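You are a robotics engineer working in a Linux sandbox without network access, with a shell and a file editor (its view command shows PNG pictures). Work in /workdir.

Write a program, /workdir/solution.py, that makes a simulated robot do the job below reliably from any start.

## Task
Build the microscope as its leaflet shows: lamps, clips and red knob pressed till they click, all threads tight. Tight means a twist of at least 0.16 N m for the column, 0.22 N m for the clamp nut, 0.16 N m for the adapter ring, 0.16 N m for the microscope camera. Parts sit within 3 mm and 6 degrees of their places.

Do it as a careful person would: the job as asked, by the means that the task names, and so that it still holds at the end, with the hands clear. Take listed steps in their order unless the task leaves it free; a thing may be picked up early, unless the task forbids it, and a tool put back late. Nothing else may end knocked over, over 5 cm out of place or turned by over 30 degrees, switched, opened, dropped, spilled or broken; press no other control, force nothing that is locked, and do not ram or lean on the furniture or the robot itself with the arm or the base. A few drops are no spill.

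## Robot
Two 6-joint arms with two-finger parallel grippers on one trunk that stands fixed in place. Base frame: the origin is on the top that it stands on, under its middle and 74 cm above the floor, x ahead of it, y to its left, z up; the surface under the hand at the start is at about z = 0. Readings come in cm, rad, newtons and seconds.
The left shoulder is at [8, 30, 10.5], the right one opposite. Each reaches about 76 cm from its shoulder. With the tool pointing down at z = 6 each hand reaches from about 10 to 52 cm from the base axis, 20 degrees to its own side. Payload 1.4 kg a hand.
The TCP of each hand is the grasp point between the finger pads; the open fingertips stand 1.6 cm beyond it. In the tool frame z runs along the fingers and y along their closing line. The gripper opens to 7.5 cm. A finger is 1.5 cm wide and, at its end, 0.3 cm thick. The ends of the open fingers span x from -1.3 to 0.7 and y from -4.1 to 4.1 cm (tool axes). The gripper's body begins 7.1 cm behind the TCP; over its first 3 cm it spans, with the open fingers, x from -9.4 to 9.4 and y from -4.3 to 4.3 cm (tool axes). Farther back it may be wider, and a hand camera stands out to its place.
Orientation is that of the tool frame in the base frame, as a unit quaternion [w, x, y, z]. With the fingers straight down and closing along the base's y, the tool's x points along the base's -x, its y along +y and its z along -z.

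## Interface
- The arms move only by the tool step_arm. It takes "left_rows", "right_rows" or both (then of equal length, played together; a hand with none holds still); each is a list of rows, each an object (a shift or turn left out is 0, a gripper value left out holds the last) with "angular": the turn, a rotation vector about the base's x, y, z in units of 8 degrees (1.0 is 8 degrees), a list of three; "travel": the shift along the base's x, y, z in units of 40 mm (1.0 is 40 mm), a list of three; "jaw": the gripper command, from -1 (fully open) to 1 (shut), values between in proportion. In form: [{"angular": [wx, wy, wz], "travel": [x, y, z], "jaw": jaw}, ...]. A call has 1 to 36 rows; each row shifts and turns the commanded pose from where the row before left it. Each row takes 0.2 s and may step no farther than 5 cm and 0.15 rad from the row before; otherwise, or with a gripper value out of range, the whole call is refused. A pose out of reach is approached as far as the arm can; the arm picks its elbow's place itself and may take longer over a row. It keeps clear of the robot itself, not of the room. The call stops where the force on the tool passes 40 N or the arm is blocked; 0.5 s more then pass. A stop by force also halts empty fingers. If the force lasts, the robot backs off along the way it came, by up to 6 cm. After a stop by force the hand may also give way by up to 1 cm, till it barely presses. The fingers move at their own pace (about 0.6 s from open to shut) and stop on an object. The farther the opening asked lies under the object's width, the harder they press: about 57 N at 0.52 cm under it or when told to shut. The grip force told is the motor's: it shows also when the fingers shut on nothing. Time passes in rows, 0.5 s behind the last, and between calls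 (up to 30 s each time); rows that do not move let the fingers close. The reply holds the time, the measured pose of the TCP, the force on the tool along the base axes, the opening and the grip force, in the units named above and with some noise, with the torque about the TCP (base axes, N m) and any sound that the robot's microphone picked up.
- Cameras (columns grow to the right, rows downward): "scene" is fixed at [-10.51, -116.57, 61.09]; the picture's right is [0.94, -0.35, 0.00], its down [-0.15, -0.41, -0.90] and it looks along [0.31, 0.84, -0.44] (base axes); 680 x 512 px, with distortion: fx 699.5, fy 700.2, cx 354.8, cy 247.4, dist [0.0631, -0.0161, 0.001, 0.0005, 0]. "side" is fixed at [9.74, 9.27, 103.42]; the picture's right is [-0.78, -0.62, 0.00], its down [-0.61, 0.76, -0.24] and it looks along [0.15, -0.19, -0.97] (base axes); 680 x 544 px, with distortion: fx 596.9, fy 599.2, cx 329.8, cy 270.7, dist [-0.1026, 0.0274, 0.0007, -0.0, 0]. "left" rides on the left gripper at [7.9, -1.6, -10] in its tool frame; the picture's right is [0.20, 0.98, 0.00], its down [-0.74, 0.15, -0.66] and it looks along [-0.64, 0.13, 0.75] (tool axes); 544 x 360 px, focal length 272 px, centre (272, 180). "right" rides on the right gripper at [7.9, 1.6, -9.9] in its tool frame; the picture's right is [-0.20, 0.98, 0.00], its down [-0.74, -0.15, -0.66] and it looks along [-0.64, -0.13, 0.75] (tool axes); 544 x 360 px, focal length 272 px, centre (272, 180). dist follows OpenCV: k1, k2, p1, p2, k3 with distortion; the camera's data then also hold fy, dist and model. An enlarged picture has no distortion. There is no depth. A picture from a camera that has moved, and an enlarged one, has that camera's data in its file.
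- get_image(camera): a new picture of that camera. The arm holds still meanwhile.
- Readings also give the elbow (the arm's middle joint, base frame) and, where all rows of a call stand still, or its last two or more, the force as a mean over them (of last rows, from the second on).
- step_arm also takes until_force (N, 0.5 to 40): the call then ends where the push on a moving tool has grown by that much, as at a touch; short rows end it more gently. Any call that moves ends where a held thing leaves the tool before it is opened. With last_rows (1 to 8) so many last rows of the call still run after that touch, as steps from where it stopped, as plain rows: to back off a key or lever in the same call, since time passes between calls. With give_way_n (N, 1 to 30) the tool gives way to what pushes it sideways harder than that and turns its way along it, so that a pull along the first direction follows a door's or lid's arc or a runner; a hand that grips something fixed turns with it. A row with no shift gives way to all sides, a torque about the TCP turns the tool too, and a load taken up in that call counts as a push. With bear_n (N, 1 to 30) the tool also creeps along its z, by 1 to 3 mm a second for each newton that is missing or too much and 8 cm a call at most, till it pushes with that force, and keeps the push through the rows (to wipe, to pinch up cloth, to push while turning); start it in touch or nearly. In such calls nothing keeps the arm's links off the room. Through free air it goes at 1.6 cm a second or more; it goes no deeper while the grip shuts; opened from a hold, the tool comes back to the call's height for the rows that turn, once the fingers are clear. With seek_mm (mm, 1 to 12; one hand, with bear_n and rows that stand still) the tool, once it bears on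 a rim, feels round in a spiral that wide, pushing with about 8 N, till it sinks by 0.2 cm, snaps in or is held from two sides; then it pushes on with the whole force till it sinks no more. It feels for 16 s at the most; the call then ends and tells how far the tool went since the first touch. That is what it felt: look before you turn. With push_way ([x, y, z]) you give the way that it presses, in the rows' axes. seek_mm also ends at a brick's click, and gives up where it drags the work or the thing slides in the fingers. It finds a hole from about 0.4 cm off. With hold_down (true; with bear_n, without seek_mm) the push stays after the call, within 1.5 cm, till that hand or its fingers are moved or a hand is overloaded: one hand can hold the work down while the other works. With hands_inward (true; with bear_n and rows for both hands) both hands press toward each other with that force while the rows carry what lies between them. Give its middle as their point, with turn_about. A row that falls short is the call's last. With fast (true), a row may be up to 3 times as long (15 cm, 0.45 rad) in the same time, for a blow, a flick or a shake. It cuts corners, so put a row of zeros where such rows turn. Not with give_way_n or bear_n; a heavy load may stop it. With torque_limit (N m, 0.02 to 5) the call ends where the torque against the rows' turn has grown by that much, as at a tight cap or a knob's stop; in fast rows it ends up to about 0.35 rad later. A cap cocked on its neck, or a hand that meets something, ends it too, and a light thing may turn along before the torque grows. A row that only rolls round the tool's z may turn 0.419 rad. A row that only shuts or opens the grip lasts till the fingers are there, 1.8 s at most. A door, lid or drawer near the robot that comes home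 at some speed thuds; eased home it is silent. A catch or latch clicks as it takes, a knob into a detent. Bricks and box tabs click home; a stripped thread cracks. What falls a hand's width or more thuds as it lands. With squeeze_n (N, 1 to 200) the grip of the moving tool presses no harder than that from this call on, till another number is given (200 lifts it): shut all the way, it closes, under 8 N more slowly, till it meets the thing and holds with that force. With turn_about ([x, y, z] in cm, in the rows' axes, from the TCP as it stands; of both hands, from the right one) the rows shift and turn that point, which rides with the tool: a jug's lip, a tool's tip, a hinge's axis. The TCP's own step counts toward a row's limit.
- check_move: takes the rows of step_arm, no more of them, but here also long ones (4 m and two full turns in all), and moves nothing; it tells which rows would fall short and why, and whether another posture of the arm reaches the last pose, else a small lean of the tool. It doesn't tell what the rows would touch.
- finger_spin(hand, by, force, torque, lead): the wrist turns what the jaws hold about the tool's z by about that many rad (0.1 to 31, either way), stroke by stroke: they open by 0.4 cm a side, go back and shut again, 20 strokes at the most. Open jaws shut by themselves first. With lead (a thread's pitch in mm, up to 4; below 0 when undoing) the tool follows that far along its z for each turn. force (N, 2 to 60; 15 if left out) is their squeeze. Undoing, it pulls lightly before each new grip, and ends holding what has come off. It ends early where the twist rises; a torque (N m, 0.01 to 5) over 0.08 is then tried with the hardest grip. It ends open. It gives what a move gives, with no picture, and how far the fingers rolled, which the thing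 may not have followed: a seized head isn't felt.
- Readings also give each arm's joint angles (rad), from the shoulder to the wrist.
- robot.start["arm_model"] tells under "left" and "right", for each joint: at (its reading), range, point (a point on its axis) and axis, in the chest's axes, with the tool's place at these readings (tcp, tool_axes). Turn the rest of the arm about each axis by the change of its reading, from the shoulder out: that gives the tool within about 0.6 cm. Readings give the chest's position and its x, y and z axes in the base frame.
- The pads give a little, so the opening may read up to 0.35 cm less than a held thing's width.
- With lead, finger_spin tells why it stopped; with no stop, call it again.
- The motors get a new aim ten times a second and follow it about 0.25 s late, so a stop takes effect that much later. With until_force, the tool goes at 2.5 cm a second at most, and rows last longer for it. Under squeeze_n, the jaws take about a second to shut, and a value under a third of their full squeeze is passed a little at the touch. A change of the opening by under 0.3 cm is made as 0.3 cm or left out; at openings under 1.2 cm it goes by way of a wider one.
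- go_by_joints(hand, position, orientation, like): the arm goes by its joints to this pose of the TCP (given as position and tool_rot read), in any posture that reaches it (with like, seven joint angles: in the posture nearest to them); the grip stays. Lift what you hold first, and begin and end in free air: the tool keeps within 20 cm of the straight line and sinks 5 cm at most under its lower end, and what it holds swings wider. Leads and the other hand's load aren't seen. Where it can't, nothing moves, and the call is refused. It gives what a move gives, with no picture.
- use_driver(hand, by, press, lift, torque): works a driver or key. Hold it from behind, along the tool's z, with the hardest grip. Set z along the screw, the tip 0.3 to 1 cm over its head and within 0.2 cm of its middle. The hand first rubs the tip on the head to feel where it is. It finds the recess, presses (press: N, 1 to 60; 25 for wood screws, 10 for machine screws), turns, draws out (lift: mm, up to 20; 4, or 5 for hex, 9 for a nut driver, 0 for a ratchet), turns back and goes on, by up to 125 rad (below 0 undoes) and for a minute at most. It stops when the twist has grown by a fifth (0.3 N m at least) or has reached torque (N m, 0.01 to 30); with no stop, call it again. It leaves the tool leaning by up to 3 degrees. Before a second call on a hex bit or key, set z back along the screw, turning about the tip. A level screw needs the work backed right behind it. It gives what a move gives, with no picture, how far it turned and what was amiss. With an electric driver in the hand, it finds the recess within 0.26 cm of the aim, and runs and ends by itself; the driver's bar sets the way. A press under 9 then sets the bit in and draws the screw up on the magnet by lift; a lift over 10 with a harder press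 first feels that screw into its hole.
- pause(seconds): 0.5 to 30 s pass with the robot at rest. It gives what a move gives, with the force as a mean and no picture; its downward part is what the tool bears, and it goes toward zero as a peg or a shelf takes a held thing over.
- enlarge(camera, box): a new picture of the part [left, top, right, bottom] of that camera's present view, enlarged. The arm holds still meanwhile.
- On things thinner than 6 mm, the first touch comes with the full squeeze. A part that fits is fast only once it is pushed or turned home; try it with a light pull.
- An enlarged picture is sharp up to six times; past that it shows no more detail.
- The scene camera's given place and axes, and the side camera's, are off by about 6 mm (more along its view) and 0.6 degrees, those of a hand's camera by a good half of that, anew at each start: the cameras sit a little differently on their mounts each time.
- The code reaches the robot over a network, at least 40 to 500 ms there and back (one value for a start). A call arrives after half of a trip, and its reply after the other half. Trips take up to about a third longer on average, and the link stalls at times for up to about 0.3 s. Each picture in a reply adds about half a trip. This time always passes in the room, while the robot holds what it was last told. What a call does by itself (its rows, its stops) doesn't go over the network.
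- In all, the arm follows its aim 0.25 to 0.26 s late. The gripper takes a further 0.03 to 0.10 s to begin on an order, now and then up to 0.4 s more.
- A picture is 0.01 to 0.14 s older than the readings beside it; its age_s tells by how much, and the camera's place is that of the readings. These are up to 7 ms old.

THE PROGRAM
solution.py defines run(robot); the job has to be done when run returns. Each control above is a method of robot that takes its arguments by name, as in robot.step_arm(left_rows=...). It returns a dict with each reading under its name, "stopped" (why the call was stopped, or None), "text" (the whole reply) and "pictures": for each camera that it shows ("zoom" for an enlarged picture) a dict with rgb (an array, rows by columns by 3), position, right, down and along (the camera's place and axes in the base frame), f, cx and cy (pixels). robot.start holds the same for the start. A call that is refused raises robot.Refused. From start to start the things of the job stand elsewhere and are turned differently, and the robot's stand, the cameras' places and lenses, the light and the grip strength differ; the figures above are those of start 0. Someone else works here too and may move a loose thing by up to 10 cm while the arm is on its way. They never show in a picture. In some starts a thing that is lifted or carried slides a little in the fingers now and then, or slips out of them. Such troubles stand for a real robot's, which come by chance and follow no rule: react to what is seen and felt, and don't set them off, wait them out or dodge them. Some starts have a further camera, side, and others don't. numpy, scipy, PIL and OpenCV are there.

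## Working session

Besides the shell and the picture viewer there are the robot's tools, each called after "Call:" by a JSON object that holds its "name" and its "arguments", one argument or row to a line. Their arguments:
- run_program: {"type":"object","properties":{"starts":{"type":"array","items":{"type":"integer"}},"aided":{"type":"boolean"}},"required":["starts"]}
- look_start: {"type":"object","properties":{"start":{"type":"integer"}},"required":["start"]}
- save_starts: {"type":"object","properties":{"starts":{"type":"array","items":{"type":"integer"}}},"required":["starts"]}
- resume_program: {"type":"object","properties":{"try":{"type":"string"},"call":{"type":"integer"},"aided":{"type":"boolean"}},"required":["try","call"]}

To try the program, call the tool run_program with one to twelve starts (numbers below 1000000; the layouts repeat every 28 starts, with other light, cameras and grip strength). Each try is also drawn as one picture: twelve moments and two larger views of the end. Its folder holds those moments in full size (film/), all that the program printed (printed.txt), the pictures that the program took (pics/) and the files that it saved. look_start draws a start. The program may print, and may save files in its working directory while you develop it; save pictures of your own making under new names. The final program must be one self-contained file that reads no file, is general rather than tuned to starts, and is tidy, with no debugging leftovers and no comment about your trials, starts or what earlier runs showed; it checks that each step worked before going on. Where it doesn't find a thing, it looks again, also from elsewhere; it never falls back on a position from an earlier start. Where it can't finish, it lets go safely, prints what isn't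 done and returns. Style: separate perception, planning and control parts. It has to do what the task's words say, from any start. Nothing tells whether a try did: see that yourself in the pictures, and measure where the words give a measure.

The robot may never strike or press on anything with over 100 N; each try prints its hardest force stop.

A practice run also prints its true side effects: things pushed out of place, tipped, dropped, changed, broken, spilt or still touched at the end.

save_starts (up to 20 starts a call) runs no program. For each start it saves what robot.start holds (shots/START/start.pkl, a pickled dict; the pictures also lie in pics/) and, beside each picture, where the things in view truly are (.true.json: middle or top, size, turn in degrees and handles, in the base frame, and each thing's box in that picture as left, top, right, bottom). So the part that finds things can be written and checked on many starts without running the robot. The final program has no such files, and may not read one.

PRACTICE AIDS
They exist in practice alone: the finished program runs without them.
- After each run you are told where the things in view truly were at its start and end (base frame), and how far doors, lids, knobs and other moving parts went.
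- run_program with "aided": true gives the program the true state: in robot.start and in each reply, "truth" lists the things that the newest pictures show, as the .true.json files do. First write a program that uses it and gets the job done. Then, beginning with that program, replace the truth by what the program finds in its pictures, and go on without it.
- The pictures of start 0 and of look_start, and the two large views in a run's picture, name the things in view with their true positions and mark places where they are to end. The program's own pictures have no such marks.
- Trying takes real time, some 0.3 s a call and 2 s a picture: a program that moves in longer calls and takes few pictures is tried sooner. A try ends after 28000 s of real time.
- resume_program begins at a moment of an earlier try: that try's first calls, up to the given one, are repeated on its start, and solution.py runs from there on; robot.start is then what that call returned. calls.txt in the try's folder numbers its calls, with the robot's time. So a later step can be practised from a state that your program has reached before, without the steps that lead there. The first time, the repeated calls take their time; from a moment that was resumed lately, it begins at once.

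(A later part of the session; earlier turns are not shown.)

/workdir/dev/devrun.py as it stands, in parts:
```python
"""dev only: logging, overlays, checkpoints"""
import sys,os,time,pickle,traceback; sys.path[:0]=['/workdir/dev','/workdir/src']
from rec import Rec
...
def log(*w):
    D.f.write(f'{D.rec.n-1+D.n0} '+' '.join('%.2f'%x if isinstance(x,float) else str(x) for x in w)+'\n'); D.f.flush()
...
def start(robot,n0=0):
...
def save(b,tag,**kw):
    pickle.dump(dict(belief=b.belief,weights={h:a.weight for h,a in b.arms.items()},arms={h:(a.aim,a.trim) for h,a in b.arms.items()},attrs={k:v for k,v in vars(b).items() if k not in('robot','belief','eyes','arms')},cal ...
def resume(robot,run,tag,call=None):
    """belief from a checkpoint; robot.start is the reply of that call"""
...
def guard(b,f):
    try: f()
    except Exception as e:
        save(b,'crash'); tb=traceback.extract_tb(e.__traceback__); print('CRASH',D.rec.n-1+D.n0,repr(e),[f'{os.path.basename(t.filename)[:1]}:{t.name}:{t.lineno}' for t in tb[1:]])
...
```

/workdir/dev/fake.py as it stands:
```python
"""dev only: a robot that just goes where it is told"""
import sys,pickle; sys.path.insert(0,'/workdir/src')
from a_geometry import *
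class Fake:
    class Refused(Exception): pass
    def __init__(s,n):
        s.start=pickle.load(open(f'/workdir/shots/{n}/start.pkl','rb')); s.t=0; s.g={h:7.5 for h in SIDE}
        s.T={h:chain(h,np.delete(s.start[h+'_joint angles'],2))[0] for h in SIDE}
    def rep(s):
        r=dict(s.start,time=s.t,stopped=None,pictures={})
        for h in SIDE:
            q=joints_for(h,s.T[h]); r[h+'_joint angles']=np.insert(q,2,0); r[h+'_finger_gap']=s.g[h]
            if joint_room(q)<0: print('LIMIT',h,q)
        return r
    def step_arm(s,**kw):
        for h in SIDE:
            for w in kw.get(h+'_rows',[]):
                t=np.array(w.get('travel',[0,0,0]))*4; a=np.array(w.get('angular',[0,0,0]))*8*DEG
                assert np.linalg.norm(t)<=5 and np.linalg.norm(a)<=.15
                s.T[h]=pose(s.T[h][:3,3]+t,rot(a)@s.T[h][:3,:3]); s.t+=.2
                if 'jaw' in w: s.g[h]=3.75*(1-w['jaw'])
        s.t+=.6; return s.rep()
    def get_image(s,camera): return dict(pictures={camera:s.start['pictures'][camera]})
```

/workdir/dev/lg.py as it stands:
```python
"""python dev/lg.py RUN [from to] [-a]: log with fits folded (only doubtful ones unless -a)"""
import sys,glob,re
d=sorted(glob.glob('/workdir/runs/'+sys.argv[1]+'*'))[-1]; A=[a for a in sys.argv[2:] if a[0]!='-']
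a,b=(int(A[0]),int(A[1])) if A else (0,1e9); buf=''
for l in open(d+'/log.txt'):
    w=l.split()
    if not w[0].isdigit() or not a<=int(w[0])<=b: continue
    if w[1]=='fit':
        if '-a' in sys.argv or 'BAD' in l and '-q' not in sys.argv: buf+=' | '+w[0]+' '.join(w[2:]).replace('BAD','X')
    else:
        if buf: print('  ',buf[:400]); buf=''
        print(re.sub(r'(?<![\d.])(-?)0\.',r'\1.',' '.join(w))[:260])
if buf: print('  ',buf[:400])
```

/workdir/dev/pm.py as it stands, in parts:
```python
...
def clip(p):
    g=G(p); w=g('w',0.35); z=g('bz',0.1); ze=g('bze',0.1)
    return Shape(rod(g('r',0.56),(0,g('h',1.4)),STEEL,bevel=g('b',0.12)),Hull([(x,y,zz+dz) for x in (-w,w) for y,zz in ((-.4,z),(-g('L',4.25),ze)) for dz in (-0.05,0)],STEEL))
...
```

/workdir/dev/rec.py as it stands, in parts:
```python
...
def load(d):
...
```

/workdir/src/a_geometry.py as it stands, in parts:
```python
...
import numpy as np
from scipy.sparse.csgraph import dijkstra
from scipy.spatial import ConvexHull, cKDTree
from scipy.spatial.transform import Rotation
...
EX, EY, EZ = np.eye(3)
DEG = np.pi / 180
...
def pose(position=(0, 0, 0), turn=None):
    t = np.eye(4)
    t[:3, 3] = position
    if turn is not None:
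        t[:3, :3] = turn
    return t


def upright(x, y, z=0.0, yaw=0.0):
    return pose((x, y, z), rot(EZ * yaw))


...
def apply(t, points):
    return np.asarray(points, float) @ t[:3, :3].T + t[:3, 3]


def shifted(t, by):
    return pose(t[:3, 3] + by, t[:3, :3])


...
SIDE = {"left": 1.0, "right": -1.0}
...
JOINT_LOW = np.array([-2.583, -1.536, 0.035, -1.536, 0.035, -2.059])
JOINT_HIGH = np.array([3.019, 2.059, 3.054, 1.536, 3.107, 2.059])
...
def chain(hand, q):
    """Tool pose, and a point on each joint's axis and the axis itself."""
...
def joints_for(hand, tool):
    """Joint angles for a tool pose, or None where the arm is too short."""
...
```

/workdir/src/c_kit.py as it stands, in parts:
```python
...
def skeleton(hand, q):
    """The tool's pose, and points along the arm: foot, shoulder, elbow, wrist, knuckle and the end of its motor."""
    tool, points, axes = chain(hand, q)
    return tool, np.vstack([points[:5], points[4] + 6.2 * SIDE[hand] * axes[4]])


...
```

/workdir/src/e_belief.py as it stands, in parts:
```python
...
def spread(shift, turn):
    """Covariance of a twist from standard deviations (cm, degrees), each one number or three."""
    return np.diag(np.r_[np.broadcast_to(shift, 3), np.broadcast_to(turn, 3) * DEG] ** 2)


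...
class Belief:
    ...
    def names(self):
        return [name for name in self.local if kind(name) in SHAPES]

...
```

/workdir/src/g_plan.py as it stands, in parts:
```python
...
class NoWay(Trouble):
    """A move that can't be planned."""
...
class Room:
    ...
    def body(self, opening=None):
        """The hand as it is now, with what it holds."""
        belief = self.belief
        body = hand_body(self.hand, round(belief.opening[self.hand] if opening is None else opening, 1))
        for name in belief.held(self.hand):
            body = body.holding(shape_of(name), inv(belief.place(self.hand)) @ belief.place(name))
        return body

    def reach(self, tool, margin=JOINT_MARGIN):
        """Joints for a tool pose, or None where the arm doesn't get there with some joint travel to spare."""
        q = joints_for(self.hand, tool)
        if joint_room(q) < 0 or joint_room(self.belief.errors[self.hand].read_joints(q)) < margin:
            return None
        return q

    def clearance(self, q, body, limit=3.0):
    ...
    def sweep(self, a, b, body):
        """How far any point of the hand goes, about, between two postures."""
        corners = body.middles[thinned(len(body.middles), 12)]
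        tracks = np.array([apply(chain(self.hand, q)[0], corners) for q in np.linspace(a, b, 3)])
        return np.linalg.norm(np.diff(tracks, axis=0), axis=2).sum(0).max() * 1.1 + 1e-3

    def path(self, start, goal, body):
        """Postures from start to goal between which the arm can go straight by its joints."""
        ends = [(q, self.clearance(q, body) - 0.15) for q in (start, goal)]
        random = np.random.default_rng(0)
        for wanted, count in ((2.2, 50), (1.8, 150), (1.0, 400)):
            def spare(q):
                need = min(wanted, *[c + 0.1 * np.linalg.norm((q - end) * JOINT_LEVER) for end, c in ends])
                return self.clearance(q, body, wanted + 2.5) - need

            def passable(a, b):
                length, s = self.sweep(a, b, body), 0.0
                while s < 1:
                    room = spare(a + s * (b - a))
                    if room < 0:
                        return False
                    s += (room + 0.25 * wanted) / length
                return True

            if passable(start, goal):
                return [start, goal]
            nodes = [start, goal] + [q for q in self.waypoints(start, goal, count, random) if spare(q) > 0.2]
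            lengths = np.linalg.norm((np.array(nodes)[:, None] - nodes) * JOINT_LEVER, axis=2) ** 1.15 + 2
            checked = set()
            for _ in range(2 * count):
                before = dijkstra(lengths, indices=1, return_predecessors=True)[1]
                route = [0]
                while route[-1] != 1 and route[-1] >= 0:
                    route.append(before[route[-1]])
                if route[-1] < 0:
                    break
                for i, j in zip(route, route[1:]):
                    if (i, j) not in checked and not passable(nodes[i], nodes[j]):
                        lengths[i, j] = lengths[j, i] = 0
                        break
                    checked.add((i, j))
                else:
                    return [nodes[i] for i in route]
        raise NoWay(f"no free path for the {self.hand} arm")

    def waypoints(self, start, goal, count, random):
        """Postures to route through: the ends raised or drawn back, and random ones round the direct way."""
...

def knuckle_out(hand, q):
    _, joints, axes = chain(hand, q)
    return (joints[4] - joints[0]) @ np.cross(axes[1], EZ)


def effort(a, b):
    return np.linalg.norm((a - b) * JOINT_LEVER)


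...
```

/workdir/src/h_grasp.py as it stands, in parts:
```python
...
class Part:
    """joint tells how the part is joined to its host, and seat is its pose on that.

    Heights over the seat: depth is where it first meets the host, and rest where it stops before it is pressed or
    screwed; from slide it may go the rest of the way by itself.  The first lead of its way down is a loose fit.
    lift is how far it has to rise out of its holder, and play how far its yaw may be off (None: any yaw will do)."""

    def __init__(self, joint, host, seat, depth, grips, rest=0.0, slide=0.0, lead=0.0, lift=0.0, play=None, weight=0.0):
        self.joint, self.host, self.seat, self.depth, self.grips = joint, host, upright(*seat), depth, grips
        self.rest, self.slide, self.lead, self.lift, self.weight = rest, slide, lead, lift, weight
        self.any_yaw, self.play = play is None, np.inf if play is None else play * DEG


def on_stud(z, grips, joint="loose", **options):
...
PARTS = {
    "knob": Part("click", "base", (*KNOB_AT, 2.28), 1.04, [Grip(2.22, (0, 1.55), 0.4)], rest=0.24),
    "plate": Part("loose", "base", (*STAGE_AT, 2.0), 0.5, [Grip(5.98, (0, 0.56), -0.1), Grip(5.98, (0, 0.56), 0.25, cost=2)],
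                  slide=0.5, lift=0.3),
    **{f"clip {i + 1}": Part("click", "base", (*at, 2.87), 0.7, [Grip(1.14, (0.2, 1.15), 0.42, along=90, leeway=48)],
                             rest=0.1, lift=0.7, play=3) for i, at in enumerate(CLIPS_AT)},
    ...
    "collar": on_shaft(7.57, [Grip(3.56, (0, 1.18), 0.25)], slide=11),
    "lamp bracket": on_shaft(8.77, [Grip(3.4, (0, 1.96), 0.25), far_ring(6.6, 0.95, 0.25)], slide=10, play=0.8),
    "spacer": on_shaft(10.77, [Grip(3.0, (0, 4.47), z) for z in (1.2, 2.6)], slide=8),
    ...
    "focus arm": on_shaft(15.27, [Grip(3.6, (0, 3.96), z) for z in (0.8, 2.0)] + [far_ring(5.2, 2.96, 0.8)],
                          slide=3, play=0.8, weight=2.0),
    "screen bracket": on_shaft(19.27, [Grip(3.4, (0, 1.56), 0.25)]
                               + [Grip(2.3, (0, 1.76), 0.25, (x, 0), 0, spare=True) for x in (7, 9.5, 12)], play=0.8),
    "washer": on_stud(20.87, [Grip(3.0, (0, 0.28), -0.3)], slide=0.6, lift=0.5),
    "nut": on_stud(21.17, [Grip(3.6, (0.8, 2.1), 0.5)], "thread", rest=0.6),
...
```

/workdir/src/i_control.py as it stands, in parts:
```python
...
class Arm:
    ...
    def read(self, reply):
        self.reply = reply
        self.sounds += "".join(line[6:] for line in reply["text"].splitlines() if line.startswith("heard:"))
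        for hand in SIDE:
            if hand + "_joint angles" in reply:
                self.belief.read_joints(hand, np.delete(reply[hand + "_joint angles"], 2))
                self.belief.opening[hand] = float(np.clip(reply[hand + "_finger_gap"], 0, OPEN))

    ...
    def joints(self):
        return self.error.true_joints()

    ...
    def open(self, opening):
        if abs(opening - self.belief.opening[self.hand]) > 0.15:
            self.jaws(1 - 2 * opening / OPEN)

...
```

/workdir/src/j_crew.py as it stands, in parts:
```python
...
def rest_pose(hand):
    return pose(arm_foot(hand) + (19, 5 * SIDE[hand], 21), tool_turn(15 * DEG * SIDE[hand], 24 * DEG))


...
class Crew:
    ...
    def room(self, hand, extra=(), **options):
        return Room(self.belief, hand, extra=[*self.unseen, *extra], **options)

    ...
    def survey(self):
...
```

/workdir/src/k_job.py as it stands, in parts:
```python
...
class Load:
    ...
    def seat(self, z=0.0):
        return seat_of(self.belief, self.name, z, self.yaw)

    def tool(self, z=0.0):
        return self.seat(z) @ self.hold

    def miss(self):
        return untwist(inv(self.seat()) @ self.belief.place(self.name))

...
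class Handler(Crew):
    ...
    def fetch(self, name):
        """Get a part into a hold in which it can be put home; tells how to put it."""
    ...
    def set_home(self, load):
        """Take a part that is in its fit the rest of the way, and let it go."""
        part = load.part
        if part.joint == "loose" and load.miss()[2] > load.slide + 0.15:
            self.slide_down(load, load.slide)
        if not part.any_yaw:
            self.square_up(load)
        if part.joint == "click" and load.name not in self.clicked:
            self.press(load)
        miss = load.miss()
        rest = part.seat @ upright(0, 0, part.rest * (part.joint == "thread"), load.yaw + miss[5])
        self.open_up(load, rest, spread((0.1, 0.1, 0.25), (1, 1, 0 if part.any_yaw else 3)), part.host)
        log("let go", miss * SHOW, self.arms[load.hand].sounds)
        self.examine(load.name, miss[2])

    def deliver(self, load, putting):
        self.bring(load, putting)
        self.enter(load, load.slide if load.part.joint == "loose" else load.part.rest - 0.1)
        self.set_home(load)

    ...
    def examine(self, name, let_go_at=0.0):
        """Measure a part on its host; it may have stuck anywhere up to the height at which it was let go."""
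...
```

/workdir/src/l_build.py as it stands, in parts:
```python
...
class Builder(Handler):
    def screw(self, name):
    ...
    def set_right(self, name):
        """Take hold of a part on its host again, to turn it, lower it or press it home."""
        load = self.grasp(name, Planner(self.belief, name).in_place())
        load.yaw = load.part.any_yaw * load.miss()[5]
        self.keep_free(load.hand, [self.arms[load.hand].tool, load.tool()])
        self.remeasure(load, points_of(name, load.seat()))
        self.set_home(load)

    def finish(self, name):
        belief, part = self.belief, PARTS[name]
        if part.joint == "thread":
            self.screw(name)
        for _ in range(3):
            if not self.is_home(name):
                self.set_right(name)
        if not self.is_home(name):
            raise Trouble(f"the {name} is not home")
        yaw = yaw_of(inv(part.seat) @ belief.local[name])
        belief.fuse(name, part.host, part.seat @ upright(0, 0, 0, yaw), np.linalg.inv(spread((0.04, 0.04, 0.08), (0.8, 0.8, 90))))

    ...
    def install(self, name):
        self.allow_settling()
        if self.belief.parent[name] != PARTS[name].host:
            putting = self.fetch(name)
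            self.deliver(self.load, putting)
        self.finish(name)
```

View /workdir/v/a.png

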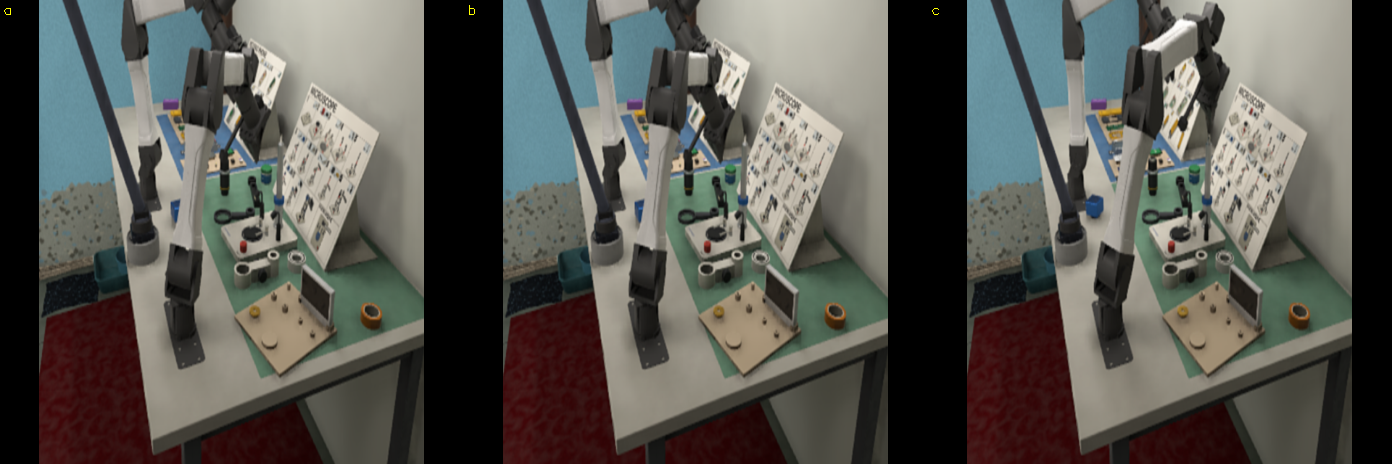

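```bash
cd /workdir && cat > t14.py <<'EOF'
import sys,glob; sys.path.insert(0,'dev')
from devrun import *
from fake import Fake
def offline(run,tag='crash'):
    d=sorted(glob.glob('/workdir/runs/'+run+'*'))[-1]; S=pickle.load(open(f'{d}/state_{tag}.pkl','rb'))
    b=Builder(Fake(0)); b.belief=b.eyes.belief=S['belief']
    for k,v in S['attrs'].items(): setattr(b,k,v)
    for h,a in b.arms.items(): a.belief=b.belief; a.error=b.belief.errors[h]
    return b,b.belief
if __name__=='__main__':
    b,B=offline('026'); l=b.load; room=b.room('left'); body=room.body()
    place=upright(16,2,0,-60*DEG); q=joints_for('left',shifted(place@l.hold,3*EZ)); q0=b.arms['left'].joints
    print(q0,q,room.clearance(q0,body),room.clearance(q,body),b.room('left',other_arm=False).clearance(q,body), b.arms['right'].tool[:3,3],knuckle_out('left',q))
    for s in np.linspace(0,1,11): print('%.1f'%room.clearance(q0+s*(q-q0),body),end=' ')
    print([(n,B.place(n)[:3,3].round()) for n in B.names() if B.parent[n] is None])
    t=time.time()
    try: print(len(room.path(q0,q,body)))
    except NoWay: print('no')
    print(time.time()-t)
EOF
python t14.py
```

```text
[ 0.37  0.62  1.4   1.13  1.58 -1.42] [1.18 0.52 1.47 1.12 1.57 0.13] 0.564496097031667 2.950000000000126 2.950000000000126 [ 24.97 -35.23  20.87] 40.09053038980327
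0.6 0.8 1.0 0.1 -0.1 -0.9 -0.8 -0.6 -0.2 1.0 3.0 [('base', array([38., -6., -0.])), ('lens', array([35., 22.,  0.])), ('camera', array([15., 13., -0.])), ('adapter', array([25., 24., -0.])), ('nut', array([24., 31.,  0.])), ('tray', array([ 34., -37.,   0.]))]
no
6.900637626647949
```

```bash
cd /workdir && cat > t15.py <<'EOF'
from t14 import *
b,B=offline('026'); l=b.load; room=b.room('left'); body=room.body(); T=b.arms['left'].tool; print(T[:3,3], B.place(l.name)[:3,3])
for by in ((0,0,0),(0,0,1),(0,0,2.5),(0,0,6),(0,0,10),(-2,0,2),(-2,2,4)):
    q=room.reach(shifted(T,by))
    if q is None: print(by,None); continue
    P=apply(chain('left',q)[0],body.points); d,i=room.trees[0][0].query(P); k=(d-body.radii).argmin()
    J=skeleton('left',q)[1]; dl=room.trees[0][0].query(J)[0]-3.6
    print(by,'%.2f'%room.clearance(q,body),'%.2f'%(d-body.radii).min(),P[k],room.trees[0][0].data[i[k]],dl)
EOF
python t15.py
```

```text
[45.93 19.19  2.7 ] [47.42 25.62  1.17]
(0, 0, 0) 0.56 1.37 [49.1  25.82  1.19] [50.5  26.07  1.25] [ 6.3   8.02 21.78 15.2  11.44  6.47]
(0, 0, 1) 1.37 1.37 [49.09 25.35  2.57] [50.5 25.5  2.5] [ 6.3   8.02 21.96 15.71 11.96  6.99]
(0, 0, 2.5) 1.37 1.37 [49.09 25.35  4.07] [50.5  25.5   4.12] [ 6.3   8.02 22.18 16.48 12.72  7.76]
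(0, 0, 6) 2.54 2.54 [49.1  25.36  7.18] [50.5 25.5  5. ] [ 6.3   8.02 22.38 18.29 14.53  9.56]
(0, 0, 10) None
(-2, 0, 2) 2.56 3.05 [39.56 21.04 10.04] [36.49 21.79  8.92] [ 6.3   8.05 23.88 16.78 11.92  9.25]
(-2, 2, 4) 3.00 3.35 [47.1  27.82  5.19] [50.5 27.8  5. ] [ 6.3   7.98 24.72 19.07 12.78 10.18]
```

```bash
cd /workdir && python - <<'EOF'
p='/workdir/src/g_plan.py'; s=open(p).read()
i=s.index("    def path(self, start, goal, body):"); j=s.index("def knuckle_out")
s=s[:i]+'''    def path(self, start, goal, body):
        """Postures from start to goal between which the arm can go straight by its joints."""
        for wanted, count in ((2.2, 120), (1.6, 250), (1.0, 500)):
            route = Route(self, body, start, goal, wanted).search(count)
            if route:
                return route
        raise NoWay(f"no free path for the {self.hand} arm")


class Route:
    """A search from both ends for a way that keeps a wanted clearance, less only where the ends force it to."""

    def __init__(self, room, body, start, goal, wanted):
        self.room, self.body, self.start, self.goal, self.wanted = room, body, start, goal, wanted
        self.ends = [(q, room.clearance(q, body) - 0.15) for q in (start, goal)]
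        self.random = np.random.default_rng(0)

    def spare(self, q):
        need = min(self.wanted, *[clear + 0.08 * effort(q, end) for end, clear in self.ends])
        return self.room.clearance(q, self.body, self.wanted + 2.5) - need

    def advance(self, a, b):
        """b if the arm gets there from a, or else a posture on the way there."""
        length, s, safe = self.room.sweep(a, b, self.body), 0.0, 0.0
        while s < 1:
            spare = self.spare(a + s * (b - a))
            if spare < 0:
                return a + 0.7 * safe * (b - a)
            s, safe = s + (spare + 0.25 * self.wanted) / length, s
        return b

    def waypoints(self, count):
        """Postures to route through: the ends raised or drawn back, and random ones round the direct way."""
        tools = [chain(self.room.hand, q)[0] for q in (self.start, self.goal)]
        found = [self.room.reach(shifted(tool, far * (-tool[:3, 2] if back else EZ)))
                 for far in (2.5, 6) for back in (False, True) for tool in tools]
        for _ in range(count):
            s, wide = np.clip(self.random.uniform(-0.3, 1.3), 0, 1), self.random.uniform(0.1, 1.3)
            aside = wide * self.random.normal((0, -0.25, -0.1, -0.1, 0, 0), (0.2, 0.3, 0.3, 0.3, 0.25, 0.3))
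            found.append(np.clip(self.start + s * (self.goal - self.start) + aside, JOINT_LOW + 0.12, JOINT_HIGH - 0.12))
        return (q for q in found if q is not None and knuckle_out(self.room.hand, q) > 7 and self.spare(q) > 0.2)

    def search(self, count):
        if self.advance(self.start, self.goal) is self.goal:
            return [self.start, self.goal]
        trees = [[self.start]], [[self.goal]]
        for target in self.waypoints(count):
            branches = []
            for tree in trees:
                branch = min(tree, key=lambda way: effort(way[-1], target))
                branches.append(branch + [self.advance(branch[-1], target)])
                if effort(*branches[-1][-2:]) > 1:
                    tree.append(branches[-1])
            if all(branch[-1] is target for branch in branches):
                return self.shortened(branches[0] + branches[1][-2::-1])
        return None

    def shortened(self, way):
        for _ in range(12):
            i = 0
            while i < len(way) - 2:
                j = next(j for j in range(len(way) - 1, i, -1) if j == i + 1 or self.advance(way[i], way[j]) is way[j])
                way, i = way[:i + 1] + way[j:], i + 1
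            if len(way) > 2:
                k = self.random.integers(1, len(way) - 1)
                nearer = way[k] + 0.3 * (way[k - 1] + self.random.uniform() * (way[k + 1] - way[k - 1]) - way[k])
                if self.advance(way[k - 1], nearer) is nearer and self.advance(nearer, way[k + 1]) is way[k + 1]:
                    way = way[:k] + [nearer] + way[k + 1:]
        return way


'''+s[j:]
open(p,'w').write(s)
p='/workdir/src/a_geometry.py'; s=open(p).read()
s=s.replace("from scipy.sparse.csgraph import dijkstra\n","")
open(p,'w').write(s)
EOF
cat > t15.py <<'EOF'
from t14 import *
for run in ('026','024'):
    b,B=offline(run); l=b.load
    for h in SIDE:
      room=b.room(h); body=room.body(); q0=b.arms[h].joints
      for q in [joints_for(h,rest_pose(h))]+([joints_for('left',shifted(upright(16,2,0,-60*DEG)@l.hold,3*EZ))] if h=='left' else []):
        t=time.time()
        try: w=room.path(q0,q,body); print(h,len(w),'%.0f/%.0f'%(sum(effort(a,c) for a,c in zip(w,w[1:])),effort(q0,q)),'%.1f'%min(room.clearance(a+s*(c-a),body) for a,c in zip(w[1:],w[2:]) for s in np.linspace(0,1,20)) if len(w)>2 else '',end=' ')
        except NoWay: print('no')
        print('%.1fs'%(time.time()-t))
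EOF
python t15.py
```

```text
left 2 56/56  0.0s
left 5 86/38 2.2 0.6s
right 2 0/0  0.0s
left 3 85/73 3.0 0.2s
left 2 0/0  0.0s
right 2 1/1  0.0s
```

Call:
{"name": "resume_program", "arguments": {
  "try": "024_start0",
  "call": 577
}}

```text
start 0: the program ran to its end; ended at 924 s after 68 calls; force stops 0; side effects: none; picture: runs/027_start0/film.png
truly, at the start (base frame, cm): microscope base middle [37.6, -6.6, 2.0], turned -84.0 degrees; stage plate middle [25.7, -41.9, 1.8], turned -75.0 degrees; collar middle [12.3, 4.8, 0.6], turned -98.0 degrees; lamp bracket middle [28.3, 8.7, 1.0], turned -92.0 degrees; ring light middle [44.2, -21.2, 1.1], turned -75.0 degrees; spacer tube middle [22.8, 17.0, 2.3], turned -99.0 degrees; focus arm middle [30.8, -21.0, 2.0], turned -89.0 degrees; screen bracket middle [45.6, 17.5, 0.9], turned -104.0 degrees; brass washer middle [25.2, -33.6, 1.7], turned -75.0 degrees; zoom lens middle [34.6, 21.3, 4.8], turned -89.0 degrees; small monitor middle [40.9, -39.0, 4.4], turned -75.0 degrees; stage clip middle [34.0, -40.3, 1.9], turned -75.0 degrees; spot lamp middle [31.1, -31.0, 4.4], turned -75.0 degrees; stage clip middle [35.1, -44.7, 1.9], turned -75.0 degrees; spot lamp middle [32.3, -35.6, 4.4], turned -75.0 degrees; dimmer knob middle [32.1, 15.3, 0.9], turned -65.0 degrees
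truly, at the end (base frame, cm): microscope base middle [37.4, -6.8, 2.0], turned -86.0 degrees; stage plate middle [35.0, -7.0, 2.3], turned 48.0 degrees; collar middle [44.9, -6.2, 8.2], turned -145.0 degrees; lamp bracket middle [39.1, -6.7, 9.7], turned -85.0 degrees; ring light middle [34.8, -7.1, 10.0], turned -111.0 degrees; spacer tube middle [44.9, -6.2, 13.1], turned -113.0 degrees; focus arm middle [39.5, -6.7, 17.2], turned -85.0 degrees; screen bracket middle [45.5, -13.1, 19.7], turned -84.0 degrees; brass washer middle [25.0, -33.7, 1.7], turned -75.0 degrees; zoom lens middle [34.6, 21.3, 4.8], turned -89.0 degrees; small monitor middle [40.8, -38.9, 4.4], turned -75.0 degrees; stage clip middle [37.2, -4.6, 3.1], turned -86.0 degrees; spot lamp middle [39.9, -0.8, 5.7], turned -86.0 degrees; stage clip middle [37.6, -9.0, 3.2], turned -86.0 degrees; spot lamp middle [40.9, -12.3, 5.6], turned -90.0 degrees; dimmer knob middle [29.4, -13.3, 3.2], turned 7.0 degrees
CRASH 645 Missing('the screen bracket is not where it should be') ['s:main:8', 'l:install:91', 'k:deliver:274', 'k:set_home:269', 'k:examine:300']
```

```bash
cd /workdir; python dev/lg.py 027 -q
```

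```text
579 TAKE screen bracket left .00 .00 .25 (7, 0)
585 at grasp [ .07 -.01 .01 -.1 .26 -.04]
586 width 2.21 2.30
588 in hand True [ .09 .02 -.02 .09 1.56 .13] force [-.1 -.2 -.9]
588 DETOUR [16. 2. .] -60.00 None
593 remeasured left 1 [-10.73 -29. -16.81 .45 .21 23.7 ]
595 aside [-.01 .1 .26 .04 -.2 -. ]
602 TAKE screen bracket right 42.00 144.00 .25 (0, 0)
609 at grasp [-.06 -. -.03 .09 -.13 .31]
610 width 3.17 3.40
612 in hand True [ .12 -.07 .04 .31 .14 .64] force [ .5 -.3 -1.3]
615 remeasured right 1 [ .06 -.24 4.4 -.13 -.12 -.12]
618 remeasured left 1 [ .08 -.25 4.45 -.12 -.14 -.26]
627 aligned [ .03 -.01 2.08 .21 .11 .06]
628 lowered .69 [ .01 .01 .78 -.21 -.03 .07] [.8 1.4 .7]
629 lowered .00 [ .04 -.01 .15 -.07 .03 .05] [5.2 2.1 3.1]
631 squaring [ .03 .02 .15 -.06 .05 .1 ]
634 let go [ .03 .02 .15 -.06 .05 .1 ]
645 SAVED crash
```

```bash
cd /workdir && python - <<'EOF'
p='/workdir/src/h_grasp.py'; s=open(p).read()
s=s.replace('''    lift is how far it has to rise out of its holder, and play how far its yaw may be off (None: any yaw will do)."""

    def __init__(self, joint, host, seat, depth, grips, rest=0.0, slide=0.0, lead=0.0, lift=0.0, play=None, weight=0.0):
''','''    lift is how far it has to rise out of its holder, and play how far its yaw may be off (None: any yaw will do).
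    sag is how it tilts (degrees about x and y) as long as it isn't clamped."""

    def __init__(self, joint, host, seat, depth, grips, rest=0.0, slide=0.0, lead=0.0, lift=0.0, play=None, weight=0.0,
                 sag=(0, 0)):
''')
s=s.replace('''np.inf if play is None else play * DEG
''','''np.inf if play is None else play * DEG
        self.sag = pose(EZ * 1.7 * np.hypot(*sag) * DEG, rot(np.r_[sag, 0] * DEG))
''')
s=s.replace("slide=10, play=0.8),","slide=10, play=0.8,\n                             sag=(1.3, 0)),").replace("slide=3, play=0.8, weight=2.0)","slide=3, play=0.8, weight=2.0, sag=(1.2, 0))").replace("for x in (7, 9.5, 12)], play=0.8),","for x in (7, 9.5, 12)],\n                               play=0.8, sag=(0, 3.5)),")
open(p,'w').write(s)
p='/workdir/src/k_job.py'; s=open(p).read()
s=s.replace("load.yaw + miss[5])\n","load.yaw + miss[5]) @ part.sag\n")
open(p,'w').write(s)
p='/workdir/src/l_build.py'; s=open(p).read()
s=s.replace("part.seat @ upright(0, 0, 0, yaw), np.linalg.inv(spread((0.04, 0.04, 0.08), (0.8, 0.8, 90))))","part.seat @ upright(0, 0, 0, yaw) @ part.sag,\n                    np.linalg.inv(spread((0.04, 0.04, 0.08), (0.8, 0.8, 90))))")
open(p,'w').write(s)
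EOF
cat > solution.py <<'EOF'
import sys; sys.path.insert(0,'/workdir/dev')
from devrun import *
def run(robot):
    robot,b,B,S=resume(robot,'027','crash'); n='screen bracket'
    def main():
        B.put(n,PARTS[n].seat@PARTS[n].sag,spread((.1,.1,.25),(1,1,3)),'base'); b.examine(n)
        for k in (n,'washer'):
            b.install(k); save(b,k)
        p=b.fetch('nut'); b.deliver(b.load,p); save(b,'nut on')
        b.screw('nut'); save(b,'nut')
    guard(b,main)
EOF
```

```text
(no output)
```

Call:
{"name": "resume_program", "arguments": {
  "try": "027_start0",
  "call": 645
}}

```text
start 0: the program ran to its end; ended at 932 s after 10 calls; force stops 0; side effects: none; picture: runs/028_start0/film.png
truly, at the start (base frame, cm): microscope base middle [37.6, -6.6, 2.0], turned -84.0 degrees; stage plate middle [25.7, -41.9, 1.8], turned -75.0 degrees; collar middle [12.3, 4.8, 0.6], turned -98.0 degrees; lamp bracket middle [28.3, 8.7, 1.0], turned -92.0 degrees; ring light middle [44.2, -21.2, 1.1], turned -75.0 degrees; spacer tube middle [22.8, 17.0, 2.3], turned -99.0 degrees; focus arm middle [30.8, -21.0, 2.0], turned -89.0 degrees; screen bracket middle [45.6, 17.5, 0.9], turned -104.0 degrees; brass washer middle [25.2, -33.6, 1.7], turned -75.0 degrees; zoom lens middle [34.6, 21.3, 4.8], turned -89.0 degrees; small monitor middle [40.9, -39.0, 4.4], turned -75.0 degrees; stage clip middle [34.0, -40.3, 1.9], turned -75.0 degrees; spot lamp middle [31.1, -31.0, 4.4], turned -75.0 degrees; stage clip middle [35.1, -44.7, 1.9], turned -75.0 degrees; spot lamp middle [32.3, -35.6, 4.4], turned -75.0 degrees; dimmer knob middle [32.1, 15.3, 0.9], turned -65.0 degrees
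truly, at the end (base frame, cm): microscope base middle [36.4, -7.7, 2.0], turned -102.0 degrees; stage plate middle [33.9, -7.1, 2.3], turned 31.0 degrees; collar middle [43.7, -9.2, 8.2], turned -162.0 degrees; lamp bracket middle [33.4, 6.6, 1.0], turned -108.0 degrees; ring light middle [44.2, -21.2, 1.1], turned -75.0 degrees; spacer tube middle [22.6, 17.2, 2.3], turned -96.0 degrees; focus arm middle [29.9, -19.1, 2.0], turned -100.0 degrees; screen bracket middle [47.9, 17.7, 0.9], turned -108.0 degrees; brass washer middle [25.0, -33.7, 1.7], turned -75.0 degrees; zoom lens middle [34.6, 21.3, 4.8], turned -89.0 degrees; small monitor middle [40.8, -38.9, 4.4], turned -75.0 degrees; stage clip middle [36.8, -5.5, 3.1], turned -102.0 degrees; spot lamp middle [40.5, -2.5, 5.7], turned -102.0 degrees; stage clip middle [35.9, -9.7, 3.2], turned -104.0 degrees; spot lamp middle [38.2, -13.9, 5.6], turned -106.0 degrees; dimmer knob middle [26.9, -11.6, 3.2], turned -9.0 degrees
CRASH 655 Missing('the screen bracket is not where it should be') ['s:main:6', 'k:examine:300']
```

```bash
cd /workdir; python dev/lg.py 028 -q
```

```text
655 SAVED crash
```

```bash
cd /workdir
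cat > solution.py <<'EOF'
import sys; sys.path.insert(0,'/workdir/dev')
from devrun import *
def run(robot):
    b=Builder(start(robot))
    def main():
        b.survey(); save(b,'survey')
        for k in PARTS:
            if k=='nut':
                p=b.fetch('nut'); b.deliver(b.load,p); save(b,'nut on')
            if k=='adapter':
                p=b.fetch(k); b.deliver(b.load,p); save(b,'adapter on'); break
            b.install(k); save(b,k)
    guard(b,main)
EOF
cat > dev/st.py <<'EOF'
"""python dev/st.py FIRST [LAST] [-n N]: where each run got to"""
import sys,glob,re,os
A=sys.argv[1:]; N=0
if '-n' in A: i=A.index('-n'); N=int(A[i+1]); del A[i:i+2]
for d in sorted(glob.glob('/workdir/runs/*')):
    k=int(os.path.basename(d).split('_')[0])
    if not int(A[0])<=k<=int(A[1] if len(A)>1 else 1e6) or not os.path.exists(d+'/log.txt'): continue
    L=[l for l in open(d+'/log.txt') if ' fit ' not in l]
    saved=[l.split('SAVED')[1].strip() for l in L if 'SAVED' in l and 'crash' not in l]
    print(os.path.basename(d),'last:',saved[-1] if saved else '-',L[-1].split()[0] if L else '',
          {w:sum(w in l for l in L) for w in ('TROUBLE','DETOUR','wiggled','REDO') if any(w in l for l in L)})
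    for l in [l for l in L if 'TROUBLE' in l][:6]+(L[-N:] if N else []): print('    ',re.sub(r'(?<![\d.])(-?)0\.',r'\1.',' '.join(l.split()))[:200])
EOF
sed -i 's/        load = self.grasp(name, Planner(self.belief, name).in_place())/        log("REDO", name)\n&/' src/l_build.py
```

```text
(no output)
```

Call:
{"name": "run_program", "arguments": {
  "starts": [1,2,3,4]
}}

```text
start 1: the program ran to its end; ended at 1092 s after 775 calls; force stops 0; side effects: none; picture: runs/029_start1/film.png
truly, at the start (base frame, cm): microscope base middle [32.2, -7.7, 2.0], turned -97.0 degrees; stage plate middle [32.0, -42.8, 1.8], turned -90.0 degrees; collar middle [24.8, 19.3, 0.6], turned -99.0 degrees; lamp bracket middle [27.2, 6.9, 1.0], turned -92.0 degrees; ring light middle [40.3, -25.1, 1.1], turned -68.0 degrees; spacer tube middle [30.3, 14.9, 2.3], turned -68.0 degrees; focus arm middle [26.5, -22.3, 2.0], turned -91.0 degrees; screen bracket middle [44.2, 16.5, 0.9], turned -97.0 degrees; brass washer middle [33.6, -34.6, 1.7], turned -90.0 degrees; zoom lens middle [31.7, 22.1, 4.8], turned -113.0 degrees; small monitor middle [47.4, -43.8, 4.4], turned -90.0 degrees; stage clip middle [40.4, -43.3, 1.9], turned -90.0 degrees; spot lamp middle [39.9, -33.6, 4.4], turned -90.0 degrees; stage clip middle [40.4, -47.8, 1.9], turned -90.0 degrees; spot lamp middle [39.9, -38.3, 4.4], turned -90.0 degrees; dimmer knob middle [38.0, 11.9, 0.9], turned -81.0 degrees
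truly, at the end (base frame, cm): microscope base middle [32.2, -7.7, 2.0], turned -97.0 degrees; stage plate middle [29.7, -7.3, 2.3], turned 36.0 degrees; collar middle [39.6, -8.5, 8.2], turned -161.0 degrees; lamp bracket middle [33.9, -7.9, 9.7], turned -96.0 degrees; ring light middle [29.7, -7.4, 10.0], turned -80.0 degrees; spacer tube middle [39.6, -8.5, 13.1], turned -140.0 degrees; focus arm middle [34.2, -8.1, 17.2], turned -94.0 degrees; screen bracket middle [39.3, -15.4, 19.8], turned -93.0 degrees; brass washer middle [33.6, -34.6, 1.7], turned -90.0 degrees; zoom lens middle [31.7, 22.1, 4.8], turned -113.0 degrees; small monitor middle [47.4, -43.8, 4.4], turned -90.0 degrees; stage clip middle [32.4, -5.5, 3.1], turned -96.0 degrees; spot lamp middle [35.9, -2.2, 5.6], turned -96.0 degrees; stage clip middle [31.9, -9.8, 3.1], turned -96.0 degrees; spot lamp middle [34.5, -13.8, 5.6], turned -97.0 degrees; dimmer knob middle [23.1, -12.5, 3.2], turned 159.0 degrees
CRASH 775 Trouble('the screen bracket is not home') ['s:main:12', 'l:install:94', 'l:finish:78']

start 2: the program ran to its end; ended at 126 s after 67 calls; force stops 0; side effects: scope dimmer is still touched; picture: runs/029_start2/film.png
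truly, at the start (base frame, cm): microscope base middle [33.8, -8.3, 2.0], turned -91.0 degrees; stage plate middle [23.2, -37.8, 1.8], turned -107.0 degrees; collar middle [22.7, 17.5, 0.6], turned -94.0 degrees; lamp bracket middle [31.7, 7.6, 1.0], turned -85.0 degrees; ring light middle [43.0, -21.2, 1.1], turned -90.0 degrees; spacer tube middle [27.9, 19.0, 2.3], turned -109.0 degrees; focus arm middle [27.5, -21.1, 2.0], turned -92.0 degrees; screen bracket middle [45.0, 17.7, 0.9], turned -99.0 degrees; brass washer middle [27.2, -30.4, 1.7], turned -107.0 degrees; zoom lens middle [34.1, 22.5, 4.8], turned -80.0 degrees; small monitor middle [37.6, -43.3, 4.4], turned -107.0 degrees; stage clip middle [31.0, -40.8, 1.9], turned -107.0 degrees; spot lamp middle [33.5, -31.4, 4.4], turned -107.0 degrees; stage clip middle [29.7, -45.1, 1.9], turned -107.0 degrees; spot lamp middle [32.1, -35.9, 4.4], turned -107.0 degrees; dimmer knob middle [34.0, 16.8, 0.9], turned -95.0 degrees
truly, at the end (base frame, cm): microscope base middle [33.8, -8.3, 2.0], turned -91.0 degrees; stage plate middle [23.2, -37.8, 1.8], turned -107.0 degrees; collar middle [22.7, 17.5, 0.6], turned -94.0 degrees; lamp bracket middle [31.7, 7.6, 1.0], turned -85.0 degrees; ring light middle [43.0, -21.2, 1.1], turned -90.0 degrees; spacer tube middle [27.9, 19.0, 2.3], turned -109.0 degrees; focus arm middle [27.5, -21.1, 2.0], turned -92.0 degrees; screen bracket middle [45.0, 17.7, 0.9], turned -99.0 degrees; brass washer middle [27.2, -30.4, 1.7], turned -107.0 degrees; zoom lens middle [34.1, 22.5, 4.8], turned -80.0 degrees; small monitor middle [37.6, -43.3, 4.4], turned -107.0 degrees; stage clip middle [31.0, -40.8, 1.9], turned -107.0 degrees; spot lamp middle [33.5, -31.4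, 4.4], turned -107.0 degrees; stage clip middle [29.7, -45.1, 1.9], turned -107.0 degrees; spot lamp middle [32.1, -35.9, 4.4], turned -107.0 degrees; dimmer knob middle [25.3, -13.6, 4.2], turned -151.0 degrees
CRASH 67 Trouble("the knob doesn't go in") ['s:main:12', 'l:install:93', 'k:deliver:273', 'k:enter:225']

start 3: the program ran to its end; ended at 926 s after 595 calls; force stops 0; side effects: none; picture: runs/029_start3/film.png
truly, at the start (base frame, cm): microscope base middle [33.1, -7.3, 2.0], turned -83.0 degrees; stage plate middle [22.2, -39.5, 1.8], turned -98.0 degrees; collar middle [16.2, 6.4, 0.6], turned -121.0 degrees; lamp bracket middle [31.3, 8.2, 1.0], turned -95.0 degrees; ring light middle [42.8, -22.2, 1.1], turned -99.0 degrees; spacer tube middle [32.0, 18.4, 2.3], turned -90.0 degrees; focus arm middle [25.9, -21.7, 2.0], turned -83.0 degrees; screen bracket middle [43.3, 13.3, 0.9], turned -90.0 degrees; brass washer middle [25.0, -31.6, 1.7], turned -98.0 degrees; zoom lens middle [38.2, 27.0, 4.8], turned -80.0 degrees; small monitor middle [37.3, -42.7, 4.4], turned -98.0 degrees; stage clip middle [30.4, -41.2, 1.9], turned -98.0 degrees; spot lamp middle [31.4, -31.5, 4.4], turned -98.0 degrees; stage clip middle [29.7, -45.6, 1.9], turned -98.0 degrees; spot lamp middle [30.7, -36.2, 4.4], turned -98.0 degrees; dimmer knob middle [36.6, 18.0, 0.9], turned -74.0 degrees
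truly, at the end (base frame, cm): microscope base middle [33.1, -7.3, 2.0], turned -83.0 degrees; stage plate middle [30.6, -7.6, 2.3], turned -46.0 degrees; collar middle [40.5, -6.4, 8.2], turned -143.0 degrees; lamp bracket middle [34.8, -7.0, 9.7], turned -84.0 degrees; ring light middle [30.6, -7.5, 9.9], turned -65.0 degrees; spacer tube middle [40.5, -6.4, 13.1], turned -113.0 degrees; focus arm middle [35.1, -7.1, 17.3], turned -83.0 degrees; screen bracket middle [34.7, 17.2, 0.9], turned -99.0 degrees; brass washer middle [24.9, -31.6, 1.7], turned -98.0 degrees; zoom lens middle [43.2, 30.7, 2.1], turned -18.0 degrees; small monitor middle [37.3, -42.7, 4.4], turned -98.0 degrees; stage clip middle [32.8, -5.1, 3.1], turned -83.0 degrees; spot lamp middle [35.4, -1.2, 5.6], turned -83.0 degrees; stage clip middle [33.3, -9.4, 3.1], turned -84.0 degrees; spot lamp middle [36.8, -12.7, 5.6], turned -83.0 degrees; dimmer knob middle [25.4, -14.1, 3.2], turned -64.0 degrees
CRASH 595 Missing('the screen bracket is not where it should be') ['s:main:12', 'l:install:92', 'k:fetch:142', 'k:pick_up:94', 'k:grasp:85', 'k:close_on:72']

start 4: the program ran to its end; ended at 299 s after 203 calls; force stops 0; side effects: none; picture: runs/029_start4/film.png
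truly, at the start (base frame, cm): microscope base middle [37.1, -7.4, 2.0], turned -83.0 degrees; stage plate middle [24.7, -38.0, 1.8], turned -102.0 degrees; collar middle [15.8, 12.3, 0.6], turned -105.0 degrees; lamp bracket middle [27.5, 9.1, 1.0], turned -89.0 degrees; ring light middle [42.9, -21.7, 1.1], turned -90.0 degrees; spacer tube middle [29.1, 17.3, 2.3], turned -95.0 degrees; focus arm middle [29.6, -21.2, 2.0], turned -90.0 degrees; screen bracket middle [46.6, 12.4, 0.9], turned -82.0 degrees; brass washer middle [27.9, -30.3, 1.7], turned -102.0 degrees; zoom lens middle [37.1, 21.4, 4.8], turned -89.0 degrees; small monitor middle [39.6, -42.1, 4.4], turned -102.0 degrees; stage clip middle [32.8, -40.2, 1.9], turned -102.0 degrees; spot lamp middle [34.3, -30.6, 4.4], turned -102.0 degrees; stage clip middle [31.9, -44.6, 1.9], turned -102.0 degrees; spot lamp middle [33.4, -35.2, 4.4], turned -102.0 degrees; dimmer knob middle [38.3, 11.8, 0.9], turned -76.0 degrees
truly, at the end (base frame, cm): microscope base middle [37.1, -7.4, 2.0], turned -83.0 degrees; stage plate middle [34.6, -7.7, 2.3], turned -118.0 degrees; collar middle [15.8, 12.3, 0.6], turned -105.0 degrees; lamp bracket middle [27.5, 9.1, 1.0], turned -89.0 degrees; ring light middle [42.9, -21.7, 1.1], turned -90.0 degrees; spacer tube middle [29.1, 17.3, 2.3], turned -95.0 degrees; focus arm middle [29.6, -21.2, 2.0], turned -90.0 degrees; screen bracket middle [46.6, 12.4, 0.9], turned -82.0 degrees; brass washer middle [27.9, -30.3, 1.7], turned -102.0 degrees; zoom lens middle [37.1, 21.4, 4.8], turned -89.0 degrees; small monitor middle [39.6, -42.1, 4.4], turned -102.0 degrees; stage clip middle [36.8, -5.2, 3.1], turned -83.0 degrees; spot lamp middle [34.3, -30.6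, 4.4], turned -102.0 degrees; stage clip middle [31.9, -44.6, 1.9], turned -102.0 degrees; spot lamp middle [33.3, -35.2, 4.4], turned -102.0 degrees; dimmer knob middle [29.4, -14.2, 3.2], turned -87.0 degrees
CRASH 203 Trouble('the clip 1 is not home') ['s:main:12', 'l:install:94', 'l:finish:78']
```

```bash
cd /workdir; python dev/st.py 29 -n 7
```

```text
029_start1 last: focus arm 775 {'DETOUR': 1, 'wiggled': 3, 'REDO': 5}
     759 remeasured left 1 [-.17 .3 .41 3.82 7.17 -1.12]
     760 lowered .00 [-.11 .33 .3 1.53 .86 .62] [-2.1 .3 .8]
     762 squaring [-.12 .28 .3 1.33 1.02 .6 ]
     770 squaring [-.16 .33 .25 1.87 1.43 .16]
     773 let go [-.16 .33 .25 1.87 1.43 .16] snap
     775 END screen bracket [-.1 -.1 .43 -.03 5.03 1.35]
     775 SAVED crash
029_start2 last: survey 67 {'wiggled': 3}
     52 wiggled [-.2 .02 .77 -.27 -.05 -.26] [ .5 -1.8 6. ]
     59 aligned [-.12 -.05 1.39 .07 .41 -.01]
     63 aligned [ . -.07 1.52 .16 -.04 -.01]
     64 lowered .14 [ .02 -.03 .74 .16 -.04 .04] [ .9 -1.5 1.9]
     65 nudged [-.01 -.05 .63 .02 -.42 .02] [-1.72 2.95 2.55]
     66 wiggled [-.03 -.04 .67 -.03 -.06 .07] [-.7 -1.3 3.5]
     67 SAVED crash
029_start3 last: focus arm 595 {'REDO': 2}
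     581 lowered .00 [ .04 -.01 .15 -.28 -.22 -.08] [.6 .1 .4]
     583 squaring [-.02 .02 .09 -.33 -.22 . ]
     586 let go [-.02 .02 .09 -.33 -.22 . ] snap
     588 END focus arm [ .04 .12 .02 1.33 -.44 .18]
     588 SAVED focus arm
     590 TAKE screen bracket left 7.00 36.00 .25 (0, 0)
     595 SAVED crash
029_start4 last: plate 203 {'REDO': 3}
     194 push 15 [-.99 -.02 14.27] [-.02 -.09 -.22 -.4 -.4 -1.15] None
     195 push 20 [-2.4 -.24 18.36] [ .11 -.1 -.34 -.83 -.45 -1.34] None
     196 push 24 [-1.12 .64 22.59] [ .08 -.19 -.42 -1.04 -.31 -1.29] None
     197 push 28 [-.97 .17 25.38] [ .16 -.39 -.8 -1.63 -.66 -1.24] None
     201 let go [ .04 -.01 -.14 -.45 .15 -1.49]
     203 END clip 1 [-.01 .02 -.03 .67 -1.05 -.43]
     203 SAVED crash
```

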